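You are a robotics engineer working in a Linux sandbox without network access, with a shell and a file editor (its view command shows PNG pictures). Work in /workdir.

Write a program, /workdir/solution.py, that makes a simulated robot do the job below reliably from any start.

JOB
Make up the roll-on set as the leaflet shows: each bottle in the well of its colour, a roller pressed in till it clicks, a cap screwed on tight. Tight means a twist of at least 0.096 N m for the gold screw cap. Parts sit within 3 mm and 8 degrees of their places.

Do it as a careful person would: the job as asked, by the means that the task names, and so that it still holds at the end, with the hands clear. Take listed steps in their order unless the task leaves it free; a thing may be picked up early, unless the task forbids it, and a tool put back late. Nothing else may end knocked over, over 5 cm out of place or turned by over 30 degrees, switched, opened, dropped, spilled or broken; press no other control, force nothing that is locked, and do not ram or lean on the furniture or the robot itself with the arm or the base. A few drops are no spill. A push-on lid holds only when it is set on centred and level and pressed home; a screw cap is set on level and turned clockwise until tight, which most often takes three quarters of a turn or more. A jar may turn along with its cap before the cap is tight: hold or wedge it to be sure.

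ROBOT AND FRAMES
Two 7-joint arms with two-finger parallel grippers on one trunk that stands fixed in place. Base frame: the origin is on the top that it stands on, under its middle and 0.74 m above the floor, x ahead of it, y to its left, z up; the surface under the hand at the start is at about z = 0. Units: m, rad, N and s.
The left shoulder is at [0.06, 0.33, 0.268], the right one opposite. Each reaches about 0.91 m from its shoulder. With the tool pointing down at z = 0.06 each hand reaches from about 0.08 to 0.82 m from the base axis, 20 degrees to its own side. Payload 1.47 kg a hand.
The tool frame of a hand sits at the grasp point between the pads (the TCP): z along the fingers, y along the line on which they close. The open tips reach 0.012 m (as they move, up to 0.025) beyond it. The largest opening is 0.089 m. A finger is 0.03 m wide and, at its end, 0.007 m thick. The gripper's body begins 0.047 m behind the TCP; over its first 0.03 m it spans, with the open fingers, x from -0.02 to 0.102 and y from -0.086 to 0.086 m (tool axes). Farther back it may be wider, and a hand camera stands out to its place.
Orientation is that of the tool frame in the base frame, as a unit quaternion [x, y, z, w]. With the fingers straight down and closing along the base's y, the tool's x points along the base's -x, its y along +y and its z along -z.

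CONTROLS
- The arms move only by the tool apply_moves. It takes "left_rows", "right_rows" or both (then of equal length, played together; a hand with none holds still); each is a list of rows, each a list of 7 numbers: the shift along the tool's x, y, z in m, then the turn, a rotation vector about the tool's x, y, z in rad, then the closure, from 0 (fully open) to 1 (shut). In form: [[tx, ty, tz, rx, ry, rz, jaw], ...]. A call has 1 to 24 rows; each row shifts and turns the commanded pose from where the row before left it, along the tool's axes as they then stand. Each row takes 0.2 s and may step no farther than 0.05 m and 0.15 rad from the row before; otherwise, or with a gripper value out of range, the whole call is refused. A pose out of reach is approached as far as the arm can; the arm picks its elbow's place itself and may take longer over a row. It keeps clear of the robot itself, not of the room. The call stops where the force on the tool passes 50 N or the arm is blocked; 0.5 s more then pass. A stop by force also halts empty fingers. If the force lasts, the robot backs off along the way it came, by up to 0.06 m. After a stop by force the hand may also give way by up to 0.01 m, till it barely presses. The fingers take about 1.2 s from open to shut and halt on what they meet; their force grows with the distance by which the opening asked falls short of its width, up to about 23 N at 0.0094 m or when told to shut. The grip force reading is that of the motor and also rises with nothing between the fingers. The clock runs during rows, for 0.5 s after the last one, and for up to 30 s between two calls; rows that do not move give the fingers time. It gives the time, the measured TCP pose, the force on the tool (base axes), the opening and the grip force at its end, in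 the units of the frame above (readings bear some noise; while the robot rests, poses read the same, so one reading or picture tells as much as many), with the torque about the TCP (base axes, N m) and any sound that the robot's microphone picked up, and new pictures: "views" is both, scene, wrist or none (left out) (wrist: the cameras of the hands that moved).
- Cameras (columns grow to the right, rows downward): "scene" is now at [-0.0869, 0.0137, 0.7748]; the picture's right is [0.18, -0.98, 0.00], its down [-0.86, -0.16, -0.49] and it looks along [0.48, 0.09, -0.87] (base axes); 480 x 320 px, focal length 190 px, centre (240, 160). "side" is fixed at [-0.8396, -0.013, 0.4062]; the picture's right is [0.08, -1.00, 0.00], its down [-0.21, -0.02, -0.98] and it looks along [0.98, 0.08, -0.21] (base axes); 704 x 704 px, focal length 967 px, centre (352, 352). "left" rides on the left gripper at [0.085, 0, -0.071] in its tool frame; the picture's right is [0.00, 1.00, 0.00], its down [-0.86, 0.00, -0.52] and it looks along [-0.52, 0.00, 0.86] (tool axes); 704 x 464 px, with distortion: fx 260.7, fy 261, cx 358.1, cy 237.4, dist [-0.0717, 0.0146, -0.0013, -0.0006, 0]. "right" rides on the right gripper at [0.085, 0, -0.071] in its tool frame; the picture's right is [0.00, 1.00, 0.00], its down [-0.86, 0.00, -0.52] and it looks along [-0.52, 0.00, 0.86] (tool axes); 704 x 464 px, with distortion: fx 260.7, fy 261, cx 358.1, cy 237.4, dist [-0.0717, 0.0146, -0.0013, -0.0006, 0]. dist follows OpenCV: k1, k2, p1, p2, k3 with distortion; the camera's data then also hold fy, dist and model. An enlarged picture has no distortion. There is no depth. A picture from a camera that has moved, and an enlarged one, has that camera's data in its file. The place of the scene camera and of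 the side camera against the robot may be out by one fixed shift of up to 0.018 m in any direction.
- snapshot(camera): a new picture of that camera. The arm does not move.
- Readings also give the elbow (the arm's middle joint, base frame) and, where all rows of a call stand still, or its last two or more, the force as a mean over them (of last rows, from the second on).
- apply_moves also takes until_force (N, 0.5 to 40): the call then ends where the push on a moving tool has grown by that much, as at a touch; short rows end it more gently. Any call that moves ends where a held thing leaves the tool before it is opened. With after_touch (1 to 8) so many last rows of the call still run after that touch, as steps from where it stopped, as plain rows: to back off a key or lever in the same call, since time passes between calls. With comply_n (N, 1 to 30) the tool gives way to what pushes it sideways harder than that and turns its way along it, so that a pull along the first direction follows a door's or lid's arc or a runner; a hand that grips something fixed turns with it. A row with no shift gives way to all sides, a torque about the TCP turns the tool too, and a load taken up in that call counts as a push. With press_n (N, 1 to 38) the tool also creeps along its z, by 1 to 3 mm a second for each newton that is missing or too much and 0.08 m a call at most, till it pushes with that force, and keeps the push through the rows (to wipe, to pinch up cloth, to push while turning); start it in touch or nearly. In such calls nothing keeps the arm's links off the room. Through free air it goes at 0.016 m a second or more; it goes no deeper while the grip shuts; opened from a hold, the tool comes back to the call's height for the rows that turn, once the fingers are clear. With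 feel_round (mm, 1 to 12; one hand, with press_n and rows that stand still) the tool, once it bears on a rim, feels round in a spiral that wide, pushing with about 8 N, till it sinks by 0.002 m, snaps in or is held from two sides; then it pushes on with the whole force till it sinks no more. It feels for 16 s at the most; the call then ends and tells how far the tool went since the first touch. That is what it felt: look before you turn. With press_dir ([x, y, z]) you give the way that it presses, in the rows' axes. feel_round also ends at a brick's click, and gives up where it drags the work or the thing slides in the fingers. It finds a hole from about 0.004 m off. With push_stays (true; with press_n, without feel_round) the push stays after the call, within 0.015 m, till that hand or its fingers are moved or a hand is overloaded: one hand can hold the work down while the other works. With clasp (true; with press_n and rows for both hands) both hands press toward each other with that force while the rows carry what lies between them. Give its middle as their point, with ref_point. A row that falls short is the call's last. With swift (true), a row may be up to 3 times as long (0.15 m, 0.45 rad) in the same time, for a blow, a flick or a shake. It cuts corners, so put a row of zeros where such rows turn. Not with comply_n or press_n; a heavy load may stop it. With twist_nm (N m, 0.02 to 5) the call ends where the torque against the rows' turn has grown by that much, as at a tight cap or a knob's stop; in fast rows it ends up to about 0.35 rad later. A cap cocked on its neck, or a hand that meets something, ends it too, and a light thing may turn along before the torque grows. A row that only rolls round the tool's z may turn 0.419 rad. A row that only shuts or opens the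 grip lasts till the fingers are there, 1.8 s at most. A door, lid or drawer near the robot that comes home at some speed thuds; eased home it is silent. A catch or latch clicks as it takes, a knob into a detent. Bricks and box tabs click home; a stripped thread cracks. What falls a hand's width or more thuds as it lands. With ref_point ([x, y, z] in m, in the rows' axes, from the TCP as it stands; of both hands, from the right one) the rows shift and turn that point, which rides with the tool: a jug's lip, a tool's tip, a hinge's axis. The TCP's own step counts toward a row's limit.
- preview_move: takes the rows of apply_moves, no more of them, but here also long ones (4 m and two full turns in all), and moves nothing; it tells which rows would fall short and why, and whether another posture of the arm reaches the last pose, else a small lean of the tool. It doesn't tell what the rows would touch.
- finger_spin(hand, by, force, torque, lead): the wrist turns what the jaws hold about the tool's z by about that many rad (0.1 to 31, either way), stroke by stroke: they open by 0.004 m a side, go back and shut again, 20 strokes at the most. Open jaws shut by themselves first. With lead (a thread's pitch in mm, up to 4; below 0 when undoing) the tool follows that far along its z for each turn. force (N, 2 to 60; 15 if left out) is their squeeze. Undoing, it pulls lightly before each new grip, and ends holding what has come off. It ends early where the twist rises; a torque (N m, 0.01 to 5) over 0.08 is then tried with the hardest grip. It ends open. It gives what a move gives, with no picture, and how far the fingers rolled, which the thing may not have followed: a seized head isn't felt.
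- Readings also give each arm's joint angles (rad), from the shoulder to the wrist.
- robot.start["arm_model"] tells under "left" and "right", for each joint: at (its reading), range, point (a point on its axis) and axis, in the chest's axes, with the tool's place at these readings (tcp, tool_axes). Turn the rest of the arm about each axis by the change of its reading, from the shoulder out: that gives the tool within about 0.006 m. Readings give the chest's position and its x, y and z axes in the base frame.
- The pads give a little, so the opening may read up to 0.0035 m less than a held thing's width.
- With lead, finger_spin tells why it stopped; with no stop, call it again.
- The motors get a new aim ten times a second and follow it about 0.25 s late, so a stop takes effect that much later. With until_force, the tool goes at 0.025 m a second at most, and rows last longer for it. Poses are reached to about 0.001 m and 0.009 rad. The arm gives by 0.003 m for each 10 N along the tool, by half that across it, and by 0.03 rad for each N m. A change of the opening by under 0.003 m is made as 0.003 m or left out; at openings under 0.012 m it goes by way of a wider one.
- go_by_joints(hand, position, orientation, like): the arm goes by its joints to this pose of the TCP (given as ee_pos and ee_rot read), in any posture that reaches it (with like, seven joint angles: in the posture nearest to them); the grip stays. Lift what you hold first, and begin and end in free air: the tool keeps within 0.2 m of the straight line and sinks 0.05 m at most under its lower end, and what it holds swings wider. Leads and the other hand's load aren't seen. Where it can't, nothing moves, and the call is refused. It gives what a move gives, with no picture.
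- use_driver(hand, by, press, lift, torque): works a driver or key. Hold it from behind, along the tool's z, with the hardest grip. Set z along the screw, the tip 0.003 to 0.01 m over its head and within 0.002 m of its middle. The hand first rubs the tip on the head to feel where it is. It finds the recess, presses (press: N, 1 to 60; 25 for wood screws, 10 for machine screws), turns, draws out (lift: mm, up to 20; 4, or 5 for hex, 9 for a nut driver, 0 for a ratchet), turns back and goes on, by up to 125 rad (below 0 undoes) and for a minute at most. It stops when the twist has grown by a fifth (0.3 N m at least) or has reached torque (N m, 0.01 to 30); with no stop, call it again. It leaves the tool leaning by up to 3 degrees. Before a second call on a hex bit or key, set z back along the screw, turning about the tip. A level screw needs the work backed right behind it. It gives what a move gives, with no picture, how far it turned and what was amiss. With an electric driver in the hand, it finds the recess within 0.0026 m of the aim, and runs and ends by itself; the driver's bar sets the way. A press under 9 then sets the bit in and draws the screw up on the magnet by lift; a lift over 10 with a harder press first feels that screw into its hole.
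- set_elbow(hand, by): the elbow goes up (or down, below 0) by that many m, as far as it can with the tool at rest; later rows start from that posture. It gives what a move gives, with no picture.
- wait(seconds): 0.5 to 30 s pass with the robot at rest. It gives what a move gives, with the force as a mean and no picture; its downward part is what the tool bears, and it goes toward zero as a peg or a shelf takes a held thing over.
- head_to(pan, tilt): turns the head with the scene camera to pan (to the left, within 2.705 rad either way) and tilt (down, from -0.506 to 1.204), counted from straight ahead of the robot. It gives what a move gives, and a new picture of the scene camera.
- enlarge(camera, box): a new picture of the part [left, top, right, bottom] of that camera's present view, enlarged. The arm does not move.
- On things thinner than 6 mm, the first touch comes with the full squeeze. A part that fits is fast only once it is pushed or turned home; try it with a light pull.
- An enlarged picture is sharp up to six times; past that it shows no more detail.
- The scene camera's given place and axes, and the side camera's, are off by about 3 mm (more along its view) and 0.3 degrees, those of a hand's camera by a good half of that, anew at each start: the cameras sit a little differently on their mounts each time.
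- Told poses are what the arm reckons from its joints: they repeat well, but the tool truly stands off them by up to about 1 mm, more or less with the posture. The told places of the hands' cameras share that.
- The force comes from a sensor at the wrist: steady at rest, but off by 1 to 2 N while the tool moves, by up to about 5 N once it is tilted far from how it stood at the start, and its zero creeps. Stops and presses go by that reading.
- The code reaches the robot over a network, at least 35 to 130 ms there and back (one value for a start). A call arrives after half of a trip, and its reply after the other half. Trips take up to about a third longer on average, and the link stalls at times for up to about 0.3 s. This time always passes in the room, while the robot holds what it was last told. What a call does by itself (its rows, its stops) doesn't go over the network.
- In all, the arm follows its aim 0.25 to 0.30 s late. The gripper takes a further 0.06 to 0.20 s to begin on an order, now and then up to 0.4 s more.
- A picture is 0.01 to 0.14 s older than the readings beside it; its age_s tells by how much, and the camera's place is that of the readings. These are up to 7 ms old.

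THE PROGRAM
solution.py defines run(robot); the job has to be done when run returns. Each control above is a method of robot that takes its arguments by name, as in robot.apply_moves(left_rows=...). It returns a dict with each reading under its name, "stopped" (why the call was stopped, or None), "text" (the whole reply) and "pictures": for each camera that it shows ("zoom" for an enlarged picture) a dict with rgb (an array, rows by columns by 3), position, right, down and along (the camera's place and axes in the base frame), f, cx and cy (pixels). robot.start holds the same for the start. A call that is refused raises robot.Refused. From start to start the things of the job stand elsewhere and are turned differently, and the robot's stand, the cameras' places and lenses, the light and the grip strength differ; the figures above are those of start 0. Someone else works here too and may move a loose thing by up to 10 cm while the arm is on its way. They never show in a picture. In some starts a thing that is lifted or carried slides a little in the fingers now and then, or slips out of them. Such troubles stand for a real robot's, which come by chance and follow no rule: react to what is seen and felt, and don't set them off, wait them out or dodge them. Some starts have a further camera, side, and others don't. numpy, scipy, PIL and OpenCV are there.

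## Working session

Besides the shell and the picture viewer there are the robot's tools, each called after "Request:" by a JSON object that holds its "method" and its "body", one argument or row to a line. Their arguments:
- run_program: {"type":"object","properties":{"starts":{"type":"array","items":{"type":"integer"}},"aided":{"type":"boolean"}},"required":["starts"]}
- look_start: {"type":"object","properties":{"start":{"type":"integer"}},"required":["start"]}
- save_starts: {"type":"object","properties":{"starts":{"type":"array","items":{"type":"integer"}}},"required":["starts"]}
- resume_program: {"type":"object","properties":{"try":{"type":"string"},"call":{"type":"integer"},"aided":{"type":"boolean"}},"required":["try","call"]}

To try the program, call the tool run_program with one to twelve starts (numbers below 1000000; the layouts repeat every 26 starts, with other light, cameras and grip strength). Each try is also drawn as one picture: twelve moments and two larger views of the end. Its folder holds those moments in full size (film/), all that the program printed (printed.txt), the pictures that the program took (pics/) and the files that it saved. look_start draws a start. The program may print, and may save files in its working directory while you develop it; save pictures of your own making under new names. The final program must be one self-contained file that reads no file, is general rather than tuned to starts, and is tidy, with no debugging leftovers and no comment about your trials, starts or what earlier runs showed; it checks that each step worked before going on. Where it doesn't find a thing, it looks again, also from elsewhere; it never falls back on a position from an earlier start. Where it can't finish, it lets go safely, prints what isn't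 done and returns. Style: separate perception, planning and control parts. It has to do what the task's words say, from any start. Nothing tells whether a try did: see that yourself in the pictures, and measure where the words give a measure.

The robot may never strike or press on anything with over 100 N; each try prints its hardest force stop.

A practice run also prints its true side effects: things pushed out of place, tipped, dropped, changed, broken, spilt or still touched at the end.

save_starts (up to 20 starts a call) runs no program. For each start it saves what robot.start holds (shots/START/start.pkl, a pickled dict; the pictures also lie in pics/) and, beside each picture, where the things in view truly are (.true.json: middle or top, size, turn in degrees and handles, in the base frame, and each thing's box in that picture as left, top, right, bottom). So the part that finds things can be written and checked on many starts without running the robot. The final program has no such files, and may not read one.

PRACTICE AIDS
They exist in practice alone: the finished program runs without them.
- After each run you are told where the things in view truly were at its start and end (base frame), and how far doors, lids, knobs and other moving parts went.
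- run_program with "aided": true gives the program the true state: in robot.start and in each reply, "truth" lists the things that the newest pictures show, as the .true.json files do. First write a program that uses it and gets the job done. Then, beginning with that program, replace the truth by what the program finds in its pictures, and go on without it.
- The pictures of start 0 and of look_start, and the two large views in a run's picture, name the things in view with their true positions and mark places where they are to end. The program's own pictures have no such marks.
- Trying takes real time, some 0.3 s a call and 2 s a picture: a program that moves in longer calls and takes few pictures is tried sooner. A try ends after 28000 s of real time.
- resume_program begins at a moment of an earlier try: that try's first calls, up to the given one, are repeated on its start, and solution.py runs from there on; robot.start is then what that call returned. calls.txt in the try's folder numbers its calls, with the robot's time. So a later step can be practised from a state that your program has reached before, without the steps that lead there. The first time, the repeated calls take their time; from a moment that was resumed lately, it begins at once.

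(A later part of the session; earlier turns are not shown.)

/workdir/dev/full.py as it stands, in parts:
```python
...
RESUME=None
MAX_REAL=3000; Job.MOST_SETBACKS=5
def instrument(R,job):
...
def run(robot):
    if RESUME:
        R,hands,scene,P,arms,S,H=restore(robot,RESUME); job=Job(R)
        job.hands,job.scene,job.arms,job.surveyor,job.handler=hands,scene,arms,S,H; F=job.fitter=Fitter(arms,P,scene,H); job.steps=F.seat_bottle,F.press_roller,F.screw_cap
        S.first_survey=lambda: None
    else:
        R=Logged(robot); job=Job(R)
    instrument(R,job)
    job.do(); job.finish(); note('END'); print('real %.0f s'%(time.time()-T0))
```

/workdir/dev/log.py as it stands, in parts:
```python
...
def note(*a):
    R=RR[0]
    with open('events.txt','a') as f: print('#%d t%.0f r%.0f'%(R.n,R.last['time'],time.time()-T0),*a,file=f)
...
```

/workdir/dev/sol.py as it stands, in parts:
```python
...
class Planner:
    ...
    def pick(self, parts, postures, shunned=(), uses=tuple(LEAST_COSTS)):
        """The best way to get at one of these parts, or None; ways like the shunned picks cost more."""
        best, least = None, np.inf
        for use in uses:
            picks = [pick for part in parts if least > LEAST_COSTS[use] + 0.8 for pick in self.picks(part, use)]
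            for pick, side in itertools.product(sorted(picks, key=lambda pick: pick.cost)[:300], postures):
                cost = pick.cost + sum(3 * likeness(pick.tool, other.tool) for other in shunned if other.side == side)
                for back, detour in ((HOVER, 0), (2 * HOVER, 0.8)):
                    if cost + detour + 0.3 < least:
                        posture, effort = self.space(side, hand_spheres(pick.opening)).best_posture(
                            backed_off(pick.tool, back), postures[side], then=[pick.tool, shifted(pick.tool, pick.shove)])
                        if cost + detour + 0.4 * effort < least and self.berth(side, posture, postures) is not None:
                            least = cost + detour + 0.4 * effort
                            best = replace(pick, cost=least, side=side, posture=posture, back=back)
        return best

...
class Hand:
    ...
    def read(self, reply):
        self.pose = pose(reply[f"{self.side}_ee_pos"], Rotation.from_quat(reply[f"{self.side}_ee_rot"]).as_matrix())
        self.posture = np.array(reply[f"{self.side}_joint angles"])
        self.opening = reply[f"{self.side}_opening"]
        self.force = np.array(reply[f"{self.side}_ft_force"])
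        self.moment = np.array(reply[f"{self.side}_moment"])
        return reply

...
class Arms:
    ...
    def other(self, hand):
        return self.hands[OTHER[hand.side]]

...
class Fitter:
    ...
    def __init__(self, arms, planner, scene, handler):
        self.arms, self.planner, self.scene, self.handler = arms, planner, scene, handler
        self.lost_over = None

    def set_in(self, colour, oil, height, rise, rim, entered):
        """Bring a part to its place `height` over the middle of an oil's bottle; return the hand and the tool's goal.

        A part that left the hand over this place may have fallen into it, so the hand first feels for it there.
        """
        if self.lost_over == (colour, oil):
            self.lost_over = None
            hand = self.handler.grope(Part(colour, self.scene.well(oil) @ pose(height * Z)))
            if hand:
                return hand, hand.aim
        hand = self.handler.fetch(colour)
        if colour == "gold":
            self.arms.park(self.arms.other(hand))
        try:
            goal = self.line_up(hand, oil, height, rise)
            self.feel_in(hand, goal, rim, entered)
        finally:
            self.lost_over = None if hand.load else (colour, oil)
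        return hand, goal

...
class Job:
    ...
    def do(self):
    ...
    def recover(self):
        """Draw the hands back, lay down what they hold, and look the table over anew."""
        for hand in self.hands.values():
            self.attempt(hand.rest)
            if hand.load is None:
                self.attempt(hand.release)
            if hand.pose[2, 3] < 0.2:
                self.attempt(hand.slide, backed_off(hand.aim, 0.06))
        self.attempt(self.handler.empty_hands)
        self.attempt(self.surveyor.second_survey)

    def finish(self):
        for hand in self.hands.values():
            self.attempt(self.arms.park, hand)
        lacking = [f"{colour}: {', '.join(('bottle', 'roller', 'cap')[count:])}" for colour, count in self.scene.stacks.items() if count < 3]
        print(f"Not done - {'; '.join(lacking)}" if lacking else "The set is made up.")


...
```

```bash
cd /workdir; grep -o "('pale'[^)]*)" runs/036_start23/events.txt | tr '\n' ' '; echo; grep "^6[3-7] " runs/036_start3/trace.txt | cut -c1-75,75-330 | sed -E 's/\[[-0-9., ]{35,}\] \[/[/2' ; grep "^\(59\|6[0-3]\) " runs/036_start13/trace.txt | sed -E 's/\[[-0-9., ]{35,}\] \[/[/2' | cut -c1-250;  grep "^\(6[0-3]\) " runs/036_start20/trace.txt | sed -E 's/\[[-0-9., ]{35,}\] \[/[/2' | cut -c1-250
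```

```text
('pale', [0.099, 0.025, 0.009], 100, 1) ('pale', [0.564, 0.464, 0.009], 101, 1) ('pale', [0.197, -0.021, 0.018], 100, 1) ('pale', [0.351, -0.012, 0.009], 100, 1) 
64 42.0 apply_moves left {'left_rows': [-0.0005, 0.0002, 0.0402, -0.005, -0.0007, -0.0116, 2, 1.0]} -> [0.527, 0.3458, 0.0874] [0.077, 0.438, -0.12, 1.852, 0.044, 1.206, -0.056] [0.1, 0.0, -0.5] 0.0 
65 44.2 apply_moves left {'left_rows': [-0.0, 0.0, 0.04, 0.0, 0.0, 0.0, 2, 1.0], 'until_force': 3} -> [0.513, 0.3456, 0.0498] [0.077, 0.464, -0.117, 1.936, 0.049, 1.094, -0.059] [0.2, 0.0, -0.6] 0.0 
66 46.7 apply_moves left {'left_rows': [-0.0008, 0.065, 0.0003, 0.0, 0.0, 0.0, 24, 1.0], 'until_force': 5} -> [0.5145, 0.3232, 0.0513] [0.103, 0.463, -0.101, 1.932, 0.056, 1.098, -0.021] [1.0, 0.5, 1.6] 0.0 stopped in row 10 (left hand): the force on the tool changed by as much as was asked; the commanded pose now lies on the ro
67 48.1 apply_moves left {'left_rows': [0.0, -0.003, -0.08, 0.0, 0.0, 0.0, 4, 1.0]} -> [0.541, 0.3274, 0.1252] [0.094, 0.424, -0.105, 1.752, 0.045, 1.316, -0.019] [0.3, 0.2, -0.5] 0.0 
60 37.0 apply_moves right {'right_rows': [0.0002, 0.0003, 0.0399, -0.002, -0.0001, -0.0054, 2, 1.0]} -> [0.1853, 0.0276, 0.087] [1.03, 0.182, 0.176, 2.229, 0.03, 1.079, 0.143] [0.3, -0.2, 0.0] 0.0 
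61 39.1 apply_moves right {'right_rows': [-0.0, -0.0, 0.04, 0.0, 0.0, 0.0, 2, 1.0], 'until_force': 3} -> [0.1793, 0.0157, 0.0497] [1.03, 0.227, 0.18, 2.302, 0.019, 0.96, 0.143] [0.3, -0.1, -0.1] 0.0 
62 41.6 apply_moves right {'right_rows': [-0.0003, 0.055, 0.0001, 0.0, 0.0, 0.0, 24, 1.0], 'until_force': 5} -> [0.1932, 0.0093, 0.0523] [1.007, 0.213, 0.168, 2.311, 0.01, 0.958, 0.11] [-0.2, 0.6, 3.0] 0.0 stopped in row 9 (right hand): the force on 
63 42.9 apply_moves right {'right_rows': [0.0, -0.003, -0.08, 0.0, 0.0, 0.0, 4, 1.0]} -> [0.2039, 0.0331, 0.1252] [0.997, 0.145, 0.18, 2.149, 0.019, 1.194, 0.12] [0.3, -0.5, 0.1] 0.0 
60 59.2 apply_moves left {'left_rows': [0.0001, -0.0006, 0.04, 0.0007, 0.0001, 0.0021, 2, 1.0]} -> [0.072, -0.0526, 0.0739] [1.33, 0.138, 0.08, 2.351, 0.326, 0.909, 0.653] [-0.3, 0.1, 0.4] 0.0 
61 61.4 apply_moves left {'left_rows': [-0.0, -0.0, 0.04, 0.0, 0.0, 0.0, 2, 1.0], 'until_force': 3} -> [0.0597, -0.0452, 0.0362] [1.339, 0.208, 0.106, 2.398, 0.361, 0.787, 0.635] [-0.2, 0.5, 0.1] 0.0 
62 65.9 apply_moves left {'left_rows': [-0.0002, -0.08, 0.0001, 0.0, 0.0, 0.0, 24, 1.0], 'until_force': 5} -> [0.0892, 0.0037, 0.0377] [1.276, 0.089, 0.077, 2.55, 0.356, 0.771, 0.539] [0.0, 0.2, 2.5] 0.0 stopped in row 20 (left hand): the force on th
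63 67.3 apply_moves left {'left_rows': [-0.0, 0.003, -0.08, 0.0, 0.0, 0.0, 4, 1.0]} -> [0.1109, -0.0123, 0.1116] [1.23, -0.042, 0.056, 2.433, 0.281, 1.021, 0.583] [0.2, 0.4, 0.0] 0.0 
```

```bash
cd /workdir; python - <<'EOF'
def rep(a,b):
    global s
    assert s.count(a)==1,(s.count(a),a)
    s=s.replace(a,b)
p='dev/src/75_fit.py'; s=open(p).read()
rep("        self.lost_over = None\n\n","        self.lost_over = set()\n\n")
rep("""        if self.lost_over == (colour, oil):
            self.lost_over = None
""","""        if (colour, oil) in self.lost_over:
            self.lost_over.remove((colour, oil))
""")
rep("""            self.lost_over = None if hand.load else (colour, oil)
""","""            if hand.load is None:
                self.lost_over.add((colour, oil))
""")
open(p,'w').write(s)
p='dev/src/50_plan.py'; s=open(p).read()
rep("for other in shunned if other.side == side)","for other in shunned if (other.side, other.use) == (side, use))")
open(p,'w').write(s)
p='dev/full.py'; s=open(p).read()
rep("MAX_REAL=3000","MAX_REAL=3600")
rep("    job.do(); job.finish(); note('END');","    job.do(); job.finish(); note('END'); print('refusals',sum('refused' in l for l in open('events.txt')));")
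open(p,'w').write(s)
EOF
dev/build.sh dev/log.py dev/full.py; python -m pyflakes dev/sol.py 2>&1 | head; python -c "import solution"; cat > dev/ev.sh <<'EOF'
#!/bin/bash
# usage: ev.sh run_start  -> condensed events
grep -v "checkpoint\|press \|held \|lined\|snap\|taken\|twist True\|rose to the torque\|stopped in row.*FORCE" /workdir/runs/$1/events.txt | sed -E "s/surveyed.*/surveyed/; s/ 'attempt',//" | cut -c1-${2:-170}
EOF
chmod +x dev/ev.sh
```

```text
python3.13: No module named pyflakes
```

Request:
{"method": "run_program", "body": {
  "starts": [27,28,29,30,31,32,33,34],
  "aided": true
}}

```text
start 27: the program ran to its end; ended at 1174 s after 608 calls; force stops 0; side effects: none; picture: runs/037_start27/film.png
truly, at the start (base frame, m): purple roll-on bottle middle [0.502, 0.24, 0.042], turned -123.0 degrees; blue roll-on bottle middle [0.513, 0.301, 0.042], turned 129.0 degrees; green roll-on bottle middle [0.222, -0.079, 0.042], turned -36.0 degrees; red roll-on bottle middle [0.233, -0.007, 0.042], turned 20.0 degrees; roller ball insert middle [0.448, 0.26, 0.017], turned -25.0 degrees; roller ball insert middle [0.558, 0.397, 0.017], turned -53.0 degrees; roller ball insert middle [0.29, -0.015, 0.017], turned -78.0 degrees; roller ball insert middle [0.11, -0.215, 0.009], turned -56.0 degrees; gold screw cap middle [0.411, 0.432, 0.013], turned 102.0 degrees; gold screw cap middle [0.442, 0.447, 0.013], turned 177.0 degrees; gold screw cap middle [0.104, -0.075, 0.022], turned 168.0 degrees; gold screw cap middle [0.166, -0.033, 0.022], turned -163.0 degrees; roll-on set leaflet middle [0.466, -0.033, 0.133], turned -136.0 degrees; marble oil stand middle [0.339, 0.134, 0.024], turned -135.0 degrees; roll-on board middle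 [0.339, 0.134, 0.011], turned -135.0 degrees
truly, at the end (base frame, m): purple roll-on bottle middle [0.407, 0.202, 0.052], turned -137.0 degrees; blue roll-on bottle middle [0.362, 0.157, 0.052], turned -47.0 degrees; green roll-on bottle middle [0.317, 0.112, 0.052], turned 43.0 degrees; red roll-on bottle middle [0.272, 0.066, 0.052], turned 133.0 degrees; roller ball insert middle [0.407, 0.202, 0.088], turned -32.0 degrees; roller ball insert middle [0.272, 0.066, 0.088], turned -96.0 degrees; roller ball insert middle [0.317, 0.112, 0.088], turned -112.0 degrees; roller ball insert middle [0.362, 0.157, 0.088], turned -35.0 degrees; gold screw cap middle [0.317, 0.112, 0.09], turned -166.0 degrees; gold screw cap middle [0.272, 0.066, 0.09], turned -88.0 degrees; gold screw cap middle [0.362, 0.157, 0.09], turned 43.0 degrees; gold screw cap middle [0.407, 0.202, 0.09], turned 45.0 degrees; roll-on set leaflet middle [0.466, -0.033, 0.133], turned -136.0 degrees; marble oil stand middle [0.34, 0.134, 0.024], turned -135.0 degrees; roll-on board middle [0.34, 0.134, 0.011], turned -135.0 degrees
The set is made up.
refusals 9
real 1967 s

start 28: the program ran to its end; ended at 995 s after 510 calls; force stops 0; side effects: none; picture: runs/037_start28/film.png
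truly, at the start (base frame, m): purple roll-on bottle middle [0.373, 0.076, 0.042], turned 48.0 degrees; blue roll-on bottle middle [0.562, 0.387, 0.042], turned 25.0 degrees; green roll-on bottle middle [0.113, 0.078, 0.014], turned -73.0 degrees; red roll-on bottle middle [0.409, 0.103, 0.042], turned 43.0 degrees; roller ball insert middle [0.483, 0.115, 0.009], turned 114.0 degrees; roller ball insert middle [0.53, 0.349, 0.017], turned 108.0 degrees; roller ball insert middle [0.324, -0.012, 0.008], turned 68.0 degrees; roller ball insert middle [0.162, -0.142, 0.018], turned -176.0 degrees; gold screw cap middle [0.351, 0.323, 0.013], turned 12.0 degrees; gold screw cap middle [0.291, 0.292, 0.013], turned -30.0 degrees; gold screw cap middle [0.015, -0.156, 0.013], turned 35.0 degrees; gold screw cap middle [0.284, -0.155, 0.013], turned -39.0 degrees; roll-on set leaflet middle [0.494, -0.081, 0.133], turned -132.0 degrees; marble oil stand middle [0.339, 0.134, 0.024], turned -135.0 degrees; roll-on board middle [0.339, 0.134, 0.011], turned -135.0 degrees
truly, at the end (base frame, m): purple roll-on bottle middle [0.407, 0.202, 0.052], turned 133.0 degrees; blue roll-on bottle middle [0.362, 0.157, 0.052], turned -137.0 degrees; green roll-on bottle middle [0.317, 0.112, 0.052], turned -137.0 degrees; red roll-on bottle middle [0.272, 0.067, 0.052], turned 133.0 degrees; roller ball insert middle [0.407, 0.202, 0.088], turned 62.0 degrees; roller ball insert middle [0.272, 0.067, 0.088], turned -123.0 degrees; roller ball insert middle [0.362, 0.157, 0.088], turned -152.0 degrees; gold screw cap middle [0.272, 0.067, 0.09], turned -173.0 degrees; gold screw cap middle [0.317, 0.112, 0.09], turned 123.0 degrees; gold screw cap middle [0.362, 0.157, 0.09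], turned -135.0 degrees; gold screw cap middle [0.407, 0.202, 0.09], turned -118.0 degrees; roll-on set leaflet middle [0.494, -0.081, 0.133], turned -132.0 degrees; marble oil stand middle [0.34, 0.135, 0.024], turned -135.0 degrees; roll-on board middle [0.339, 0.135, 0.011], turned -135.0 degrees
The set is made up.
refusals 15
real 1682 s

start 29: the program ran to its end; ended at 1102 s after 610 calls; force stops 0; side effects: none; picture: runs/037_start29/film.png
truly, at the start (base frame, m): purple roll-on bottle middle [0.392, 0.009, 0.014], turned 178.0 degrees; blue roll-on bottle middle [0.691, 0.362, 0.014], turned 29.0 degrees; green roll-on bottle middle [0.159, -0.08, 0.042], turned -18.0 degrees; red roll-on bottle middle [0.26, -0.045, 0.042], turned 48.0 degrees; roller ball insert middle [0.445, 0.099, 0.009], turned -105.0 degrees; roller ball insert middle [0.512, 0.32, 0.017], turned -58.0 degrees; roller ball insert middle [0.219, -0.001, 0.017], turned -15.0 degrees; roller ball insert middle [0.152, -0.182, 0.008], turned 44.0 degrees; gold screw cap middle [0.544, 0.347, 0.022], turned -126.0 degrees; gold screw cap middle [0.407, 0.305, 0.022], turned 135.0 degrees; gold screw cap middle [0.076, -0.061, 0.022], turned 14.0 degrees; gold screw cap middle [0.107, 0.085, 0.013], turned -33.0 degrees; roll-on set leaflet middle [0.508, -0.065, 0.133], turned -129.0 degrees; marble oil stand middle [0.339, 0.134, 0.024], turned -135.0 degrees; roll-on board middle [0.339, 0.134, 0.011], turned -135.0 degrees
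truly, at the end (base frame, m): purple roll-on bottle middle [0.408, 0.202, 0.052], turned -137.0 degrees; blue roll-on bottle middle [0.362, 0.157, 0.052], turned 43.0 degrees; green roll-on bottle middle [0.317, 0.112, 0.052], turned -47.0 degrees; red roll-on bottle middle [0.272, 0.066, 0.052], turned 43.0 degrees; roller ball insert middle [0.317, 0.112, 0.088], turned -151.0 degrees; roller ball insert middle [0.408, 0.202, 0.088], turned -62.0 degrees; roller ball insert middle [0.362, 0.157, 0.088], turned -9.0 degrees; roller ball insert middle [0.272, 0.066, 0.088], turned -102.0 degrees; gold screw cap middle [0.317, 0.112, 0.09], turned -134.0 degrees; gold screw cap middle [0.272, 0.066, 0.09], turned -108.0 degrees; gold screw cap middle [0.408, 0.202, 0.09], turned -130.0 degrees; gold screw cap middle [0.362, 0.157, 0.09], turned 61.0 degrees; roll-on set leaflet middle [0.508, -0.065, 0.133], turned -129.0 degrees; marble oil stand middle [0.34, 0.134, 0.024], turned -135.0 degrees; roll-on board middle [0.34, 0.134, 0.011], turned -135.0 degrees
The set is made up.
refusals 22
real 1942 s

start 30: the program ran to its end; ended at 894 s after 434 calls; force stops 0; side effects: none; picture: runs/037_start30/film.png
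truly, at the start (base frame, m): purple roll-on bottle middle [0.505, 0.158, 0.033], turned -158.0 degrees; blue roll-on bottle middle [0.646, 0.266, 0.014], turned -17.0 degrees; green roll-on bottle middle [0.177, -0.099, 0.042], turned -77.0 degrees; red roll-on bottle middle [0.221, -0.049, 0.042], turned 114.0 degrees; roller ball insert middle [0.48, 0.262, 0.018], turned -108.0 degrees; roller ball insert middle [0.269, 0.196, 0.012], turned 130.0 degrees; roller ball insert middle [0.391, 0.047, 0.008], turned -32.0 degrees; roller ball insert middle [0.093, -0.169, 0.009], turned -39.0 degrees; gold screw cap middle [0.573, 0.504, 0.013], turned -107.0 degrees; gold screw cap middle [0.387, 0.406, 0.013], turned 157.0 degrees; gold screw cap middle [0.091, -0.044, 0.022], turned -50.0 degrees; gold screw cap middle [0.169, 0.14, 0.013], turned 9.0 degrees; roll-on set leaflet middle [0.478, -0.081, 0.133], turned -140.0 degrees; marble oil stand middle [0.339, 0.134, 0.024], turned -135.0 degrees; roll-on board middle [0.339, 0.134, 0.011], turned -135.0 degrees
truly, at the end (base frame, m): purple roll-on bottle middle [0.407, 0.202, 0.052], turned 43.0 degrees; blue roll-on bottle middle [0.362, 0.157, 0.052], turned 43.0 degrees; green roll-on bottle middle [0.317, 0.112, 0.052], turned -47.0 degrees; red roll-on bottle middle [0.272, 0.067, 0.052], turned 133.0 degrees; roller ball insert middle [0.317, 0.112, 0.088], turned 30.0 degrees; roller ball insert middle [0.272, 0.067, 0.088], turned 39.0 degrees; roller ball insert middle [0.362, 0.157, 0.088], turned 98.0 degrees; roller ball insert middle [0.407, 0.202, 0.088], turned 110.0 degrees; gold screw cap middle [0.272, 0.067, 0.09], turned -150.0 degrees; gold screw cap middle [0.317, 0.112, 0.09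], turned -136.0 degrees; gold screw cap middle [0.407, 0.202, 0.09], turned -132.0 degrees; gold screw cap middle [0.362, 0.157, 0.09], turned -16.0 degrees; roll-on set leaflet middle [0.478, -0.081, 0.133], turned -140.0 degrees; marble oil stand middle [0.34, 0.134, 0.024], turned -135.0 degrees; roll-on board middle [0.339, 0.134, 0.011], turned -135.0 degrees
The set is made up.
refusals 9
real 1544 s

start 31: the program ran to its end; ended at 1081 s after 524 calls; force stops 0; side effects: none; picture: runs/037_start31/film.png
truly, at the start (base frame, m): purple roll-on bottle middle [0.482, 0.036, 0.014], turned 17.0 degrees; blue roll-on bottle middle [0.547, 0.29, 0.042], turned -166.0 degrees; green roll-on bottle middle [0.112, 0.014, 0.014], turned -157.0 degrees; red roll-on bottle middle [0.337, -0.128, 0.014], turned -101.0 degrees; roller ball insert middle [0.475, 0.205, 0.018], turned 79.0 degrees; roller ball insert middle [0.512, 0.377, 0.008], turned 167.0 degrees; roller ball insert middle [0.33, -0.068, 0.009], turned -85.0 degrees; roller ball insert middle [0.109, -0.107, 0.018], turned -42.0 degrees; gold screw cap middle [0.459, 0.326, 0.016], turned 136.0 degrees; gold screw cap middle [0.618, 0.245, 0.022], turned 74.0 degrees; gold screw cap middle [0.116, -0.196, 0.022], turned -20.0 degrees; gold screw cap middle [0.132, 0.091, 0.013], turned 172.0 degrees; roll-on set leaflet middle [0.513, -0.133, 0.133], turned -128.0 degrees; marble oil stand middle [0.339, 0.064, 0.024], turned -135.0 degrees; roll-on board middle [0.339, 0.064, 0.011], turned -135.0 degrees
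truly, at the end (base frame, m): purple roll-on bottle middle [0.408, 0.132, 0.052], turned -47.0 degrees; blue roll-on bottle middle [0.362, 0.086, 0.052], turned 43.0 degrees; green roll-on bottle middle [0.317, 0.041, 0.052], turned 133.0 degrees; red roll-on bottle middle [0.272, -0.004, 0.052], turned -137.0 degrees; roller ball insert middle [0.272, -0.004, 0.088], turned -121.0 degrees; roller ball insert middle [0.317, 0.041, 0.088], turned -103.0 degrees; roller ball insert middle [0.362, 0.086, 0.088], turned -154.0 degrees; roller ball insert middle [0.408, 0.132, 0.088], turned 7.0 degrees; gold screw cap middle [0.272, -0.004, 0.09], turned 61.0 degrees; gold screw cap middle [0.362, 0.086, 0.09], turned -134.0 degrees; gold screw cap middle [0.408, 0.132, 0.09], turned 47.0 degrees; gold screw cap middle [0.317, 0.041, 0.09], turned 112.0 degrees; roll-on set leaflet middle [0.513, -0.133, 0.133], turned -128.0 degrees; marble oil stand middle [0.34, 0.064, 0.024], turned -135.0 degrees; roll-on board middle [0.34, 0.064, 0.011], turned -135.0 degrees
The set is made up.
refusals 5
real 1870 s

start 32: the program ran to its end; ended at 861 s after 428 calls; force stops 0; side effects: none; picture: runs/037_start32/film.png
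truly, at the start (base frame, m): purple roll-on bottle middle [0.557, 0.177, 0.014], turned -104.0 degrees; blue roll-on bottle middle [0.617, 0.215, 0.014], turned -145.0 degrees; green roll-on bottle middle [0.148, -0.059, 0.042], turned -74.0 degrees; red roll-on bottle middle [0.416, 0.035, 0.014], turned 60.0 degrees; roller ball insert middle [0.445, 0.297, 0.024], turned -135.0 degrees; roller ball insert middle [0.611, 0.345, 0.018], turned -41.0 degrees; roller ball insert middle [0.213, 0.021, 0.018], turned 161.0 degrees; roller ball insert middle [0.083, -0.184, 0.009], turned 48.0 degrees; gold screw cap middle [0.513, 0.291, 0.022], turned 41.0 degrees; gold screw cap middle [0.556, 0.311, 0.022], turned 95.0 degrees; gold screw cap middle [0.085, -0.071, 0.025], turned -135.0 degrees; gold screw cap middle [0.134, -0.12, 0.025], turned -135.0 degrees; roll-on set leaflet middle [0.517, -0.047, 0.133], turned -135.0 degrees; marble oil stand middle [0.339, 0.134, 0.024], turned -135.0 degrees; roll-on board middle [0.339, 0.134, 0.011], turned -135.0 degrees
truly, at the end (base frame, m): purple roll-on bottle middle [0.408, 0.202, 0.052], turned 133.0 degrees; blue roll-on bottle middle [0.362, 0.157, 0.052], turned 133.0 degrees; green roll-on bottle middle [0.317, 0.111, 0.052], turned 43.0 degrees; red roll-on bottle middle [0.272, 0.066, 0.052], turned 43.0 degrees; roller ball insert middle [0.272, 0.066, 0.088], turned 139.0 degrees; roller ball insert middle [0.317, 0.111, 0.088], turned -118.0 degrees; roller ball insert middle [0.362, 0.157, 0.088], turned 25.0 degrees; roller ball insert middle [0.408, 0.202, 0.088], turned 149.0 degrees; gold screw cap middle [0.362, 0.157, 0.09], turned -134.0 degrees; gold screw cap middle [0.317, 0.111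, 0.09], turned -133.0 degrees; gold screw cap middle [0.408, 0.202, 0.09], turned -58.0 degrees; gold screw cap middle [0.272, 0.066, 0.09], turned -126.0 degrees; roll-on set leaflet middle [0.517, -0.047, 0.133], turned -135.0 degrees; marble oil stand middle [0.34, 0.134, 0.024], turned -135.0 degrees; roll-on board middle [0.34, 0.134, 0.011], turned -135.0 degrees
The set is made up.
refusals 10
real 1514 s

start 33: the program ran to its end; ended at 1115 s after 628 calls; force stops 0; side effects: none; picture: runs/037_start33/film.png
truly, at the start (base frame, m): purple roll-on bottle middle [0.451, 0.076, 0.014], turned -84.0 degrees; blue roll-on bottle middle [0.435, 0.399, 0.014], turned 30.0 degrees; green roll-on bottle middle [0.079, 0.067, 0.014], turned -97.0 degrees; red roll-on bottle middle [0.263, -0.045, 0.042], turned -162.0 degrees; roller ball insert middle [0.353, 0.009, 0.008], turned -111.0 degrees; roller ball insert middle [0.498, 0.431, 0.008], turned 165.0 degrees; roller ball insert middle [0.459, 0.17, 0.018], turned 154.0 degrees; roller ball insert middle [0.161, -0.059, 0.018], turned -132.0 degrees; gold screw cap middle [0.597, 0.458, 0.013], turned -9.0 degrees; gold screw cap middle [0.541, 0.356, 0.022], turned 77.0 degrees; gold screw cap middle [0.118, -0.075, 0.022], turned -177.0 degrees; gold screw cap middle [0.14, -0.132, 0.022], turned 48.0 degrees; roll-on set leaflet middle [0.53, -0.035, 0.133], turned -132.0 degrees; marble oil stand middle [0.339, 0.134, 0.024], turned -135.0 degrees; roll-on board middle [0.339, 0.134, 0.011], turned -135.0 degrees
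truly, at the end (base frame, m): purple roll-on bottle middle [0.408, 0.202, 0.052], turned 43.0 degrees; blue roll-on bottle middle [0.362, 0.157, 0.052], turned -47.0 degrees; green roll-on bottle middle [0.317, 0.112, 0.052], turned 43.0 degrees; red roll-on bottle middle [0.272, 0.067, 0.052], turned -137.0 degrees; roller ball insert middle [0.408, 0.202, 0.088], turned 168.0 degrees; roller ball insert middle [0.317, 0.112, 0.088], turned -172.0 degrees; roller ball insert middle [0.272, 0.067, 0.088], turned -121.0 degrees; roller ball insert middle [0.362, 0.157, 0.088], turned 53.0 degrees; gold screw cap middle [0.317, 0.112, 0.09], turned 83.0 degrees; gold screw cap middle [0.272, 0.067, 0.09], turned -107.0 degrees; gold screw cap middle [0.408, 0.202, 0.09], turned 44.0 degrees; gold screw cap middle [0.362, 0.157, 0.09], turned -135.0 degrees; marble oil stand middle [0.34, 0.134, 0.024], turned -135.0 degrees; roll-on board middle [0.34, 0.134, 0.011], turned -135.0 degrees; roll-on set leaflet middle [0.53, -0.035, 0.133], turned -132.0 degrees
#123 Setback: the right hand did not get the blue bottle
#220 Setback: the purple bottle left the right hand
The set is made up.
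refusals 18
real 1984 s

start 34: the program ran to its end; ended at 1017 s after 557 calls; force stops 0; side effects: none; picture: runs/037_start34/film.png
truly, at the start (base frame, m): purple roll-on bottle middle [0.48, 0.182, 0.042], turned -27.0 degrees; blue roll-on bottle middle [0.591, 0.136, 0.014], turned 30.0 degrees; green roll-on bottle middle [0.181, 0.076, 0.014], turned -55.0 degrees; red roll-on bottle middle [0.418, -0.035, 0.014], turned -63.0 degrees; roller ball insert middle [0.373, -0.063, 0.008], turned 87.0 degrees; roller ball insert middle [0.561, 0.247, 0.017], turned -102.0 degrees; roller ball insert middle [0.274, -0.128, 0.008], turned -57.0 degrees; roller ball insert middle [0.231, 0.11, 0.008], turned 143.0 degrees; gold screw cap middle [0.692, 0.358, 0.013], turned 33.0 degrees; gold screw cap middle [0.517, 0.298, 0.022], turned 100.0 degrees; gold screw cap middle [0.164, 0.014, 0.018], turned 128.0 degrees; gold screw cap middle [0.197, -0.146, 0.022], turned -33.0 degrees; roll-on set leaflet middle [0.56, -0.077, 0.133], turned -135.0 degrees; marble oil stand middle [0.339, 0.064, 0.024], turned -135.0 degrees; roll-on board middle [0.339, 0.064, 0.011], turned -135.0 degrees
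truly, at the end (base frame, m): purple roll-on bottle middle [0.408, 0.132, 0.052], turned -47.0 degrees; blue roll-on bottle middle [0.362, 0.086, 0.052], turned -47.0 degrees; green roll-on bottle middle [0.317, 0.041, 0.052], turned 43.0 degrees; red roll-on bottle middle [0.272, -0.004, 0.052], turned -137.0 degrees; roller ball insert middle [0.272, -0.004, 0.088], turned 146.0 degrees; roller ball insert middle [0.317, 0.041, 0.088], turned -118.0 degrees; roller ball insert middle [0.408, 0.132, 0.088], turned -22.0 degrees; roller ball insert middle [0.362, 0.086, 0.088], turned 32.0 degrees; gold screw cap middle [0.272, -0.004, 0.09], turned -117.0 degrees; gold screw cap middle [0.317, 0.041, 0.09], turned 43.0 degrees; gold screw cap middle [0.408, 0.132, 0.09], turned 31.0 degrees; gold screw cap middle [0.362, 0.086, 0.09], turned -130.0 degrees; marble oil stand middle [0.34, 0.064, 0.024], turned -135.0 degrees; roll-on board middle [0.34, 0.064, 0.011], turned -135.0 degrees; roll-on set leaflet middle [0.56, -0.077, 0.133], turned -135.0 degrees
#64 Setback: the right hand missed the red bottle
The set is made up.
refusals 14
real 1777 s
```

```bash
cd /workdir; wc -l dev/src/*.py; dev/ev.sh 037_start33 170 | sed -n 1,200p
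```

```text
  146 dev/src/10_geometry.py
  110 dev/src/20_models.py
  225 dev/src/30_view.py
   68 dev/src/32_find.py
  179 dev/src/34_parts.py
   33 dev/src/36_scene.py
  270 dev/src/40_arm.py
  323 dev/src/50_plan.py
  212 dev/src/60_control.py
  261 dev/src/70_job.py
  175 dev/src/75_fit.py
 2002 total
#54 t22 r92 surveyed
#54 t22 r92 STEP seat_bottle red
#54 t22 r93  pick red bottle right fit [ 0.263 -0.046  0.042] tilt 0 flat 1 cost 0.1 open 40 pitch 0 lean 0 back 0.08 
#70 t53 r135 STEP seat_bottle green
#73 t71 r156   HEAD [-0.871, 1.072]
#73 t71 r157  pick green bottle left pass [0.079 0.067 0.014] tilt 90 flat 1 cost 2.7 open 40 pitch 105 lean 15 back 0.08 
#93 t113 r229   refused go_by_joints it found no way there; nothing moved
#104 t133 r272 STEP seat_bottle blue
#104 t133 r272  pick blue bottle left pass [0.435 0.398 0.014] tilt 90 flat 1 cost 1.8 open 40 pitch 90 lean 0 back 0.08 
#123 t177 r359 SETBACK the right hand did not get the blue bottle ['attempt', 'seat_bottle', 'set_in', 'fetch', 'pass_on']
#128 t184 r370  lay down blue bottle
#177 t212 r471 surveyed
#177 t212 r471 STEP seat_bottle blue
#177 t212 r471  pick blue bottle right pass [0.262 0.267 0.014] tilt 90 flat 1 cost 1.3 open 40 pitch 90 lean 0 back 0.08 
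#185 t232 r515   refused go_by_joints it found no way there; nothing moved
#186 t243 r520   refused go_by_joints it found no way there; nothing moved
#210 t281 r592 STEP seat_bottle purple
#210 t281 r592  pick purple bottle right pass [0.451 0.075 0.014] tilt 90 flat 1 cost 1.7 open 40 pitch 90 lean 0 back 0.08 
#220 t299 r618 SETBACK the purple bottle left the right hand ['attempt', 'seat_bottle', 'set_in', 'fetch', 'pass_on', 'meet', 'bring', 'travel', '<genexpr>', 'go', 'settl
#260 t323 r689 surveyed
#260 t323 r689 STEP seat_bottle purple
#260 t323 r689  pick purple bottle right pass [0.368 0.013 0.014] tilt 90 flat 1 cost 2.1 open 40 pitch 90 lean 0 back 0.08 
#269 t347 r717   refused go_by_joints it found no way there; nothing moved
#291 t380 r778 STEP press_roller red
#291 t380 r778  pick pale roller left pass [0.46  0.172 0.018] tilt 100 flat 1 cost 1.2 open 27 pitch 90 lean 10 back 0.08 
#312 t410 r827   refused go_by_joints it found no way there; nothing moved
#312 t410 r828   refused go_by_joints it found no way there; nothing moved
#326 t433 r869 STEP press_roller green
#326 t433 r869  pick pale roller left pass [0.498 0.43  0.009] tilt 101 flat 1 cost 1.4 open 27 pitch 90 lean 11 back 0.08 
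#361 t496 r973 STEP press_roller blue
#361 t496 r973  pick pale roller right pass [ 0.159 -0.057  0.018] tilt 101 flat 1 cost 1.7 open 27 pitch 90 lean 11 back 0.08 
#369 t508 r993   refused go_by_joints it found no way there; nothing moved
#394 t548 r1061 STEP press_roller purple
#394 t548 r1072  pick pale roller left push [ 0.193 -0.144  0.009] tilt 100 flat 1 cost 7.3 open 0 pitch 118 lean 20 back 0.08 [0.068 0.018 0.   ]
#418 t588 r1126 surveyed
#418 t588 r1127  pick pale roller right pass [ 0.242 -0.141  0.009] tilt 100 flat 1 cost 2.2 open 27 pitch 90 lean 10 back 0.08 
#427 t606 r1149   refused go_by_joints it found no way there; nothing moved
#428 t609 r1154   refused go_by_joints it found no way there; nothing moved
#430 t612 r1160   refused go_by_joints it found no way there; nothing moved
#456 t648 r1227 STEP screw_cap red
#456 t648 r1228  pick gold cap left pass [0.541 0.356 0.022] tilt 90 flat 1 cost 1.3 open 38 pitch 90 lean 0 back 0.08 
#475 t678 r1281   refused go_by_joints it found no way there; nothing moved
#475 t678 r1282   refused go_by_joints it found no way there; nothing moved
#486 t752 r1396    spin 12.2 [-0.3  0.7 -8.2]
#491 t757 r1406 STEP screw_cap green
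#491 t757 r1406  pick gold cap left pass [0.597 0.458 0.013] tilt 90 flat 1 cost 1.4 open 38 pitch 90 lean 0 back 0.08 
#512 t790 r1454   refused go_by_joints it found no way there; nothing moved
#512 t790 r1455   refused go_by_joints it found no way there; nothing moved
#523 t864 r1576    spin 12.113 [ 0.9  0.6 -6.5]
#528 t870 r1588 STEP screw_cap blue
#528 t870 r1588  pick gold cap left pass [ 0.141 -0.133  0.022] tilt 90 flat 1 cost 1.5 open 38 pitch 90 lean 0 back 0.08 
#551 t914 r1660   refused go_by_joints it found no way there; nothing moved
#551 t914 r1662   refused go_by_joints it found no way there; nothing moved
#562 t988 r1794    spin 12.287 [-0.5  0.1 -8.5]
#567 t994 r1804 STEP screw_cap purple
#567 t994 r1805  pick gold cap right pass [ 0.119 -0.075  0.022] tilt 90 flat 1 cost 3.2 open 38 pitch 90 lean 15 back 0.08 
#580 t1015 r1832   refused go_by_joints it found no way there; nothing moved
#581 t1017 r1836   refused go_by_joints it found no way there; nothing moved
#604 t1106 r1975    spin 12.497 [ -0.7  -0.1 -13.6]
#610 t1115 r1984 END
```

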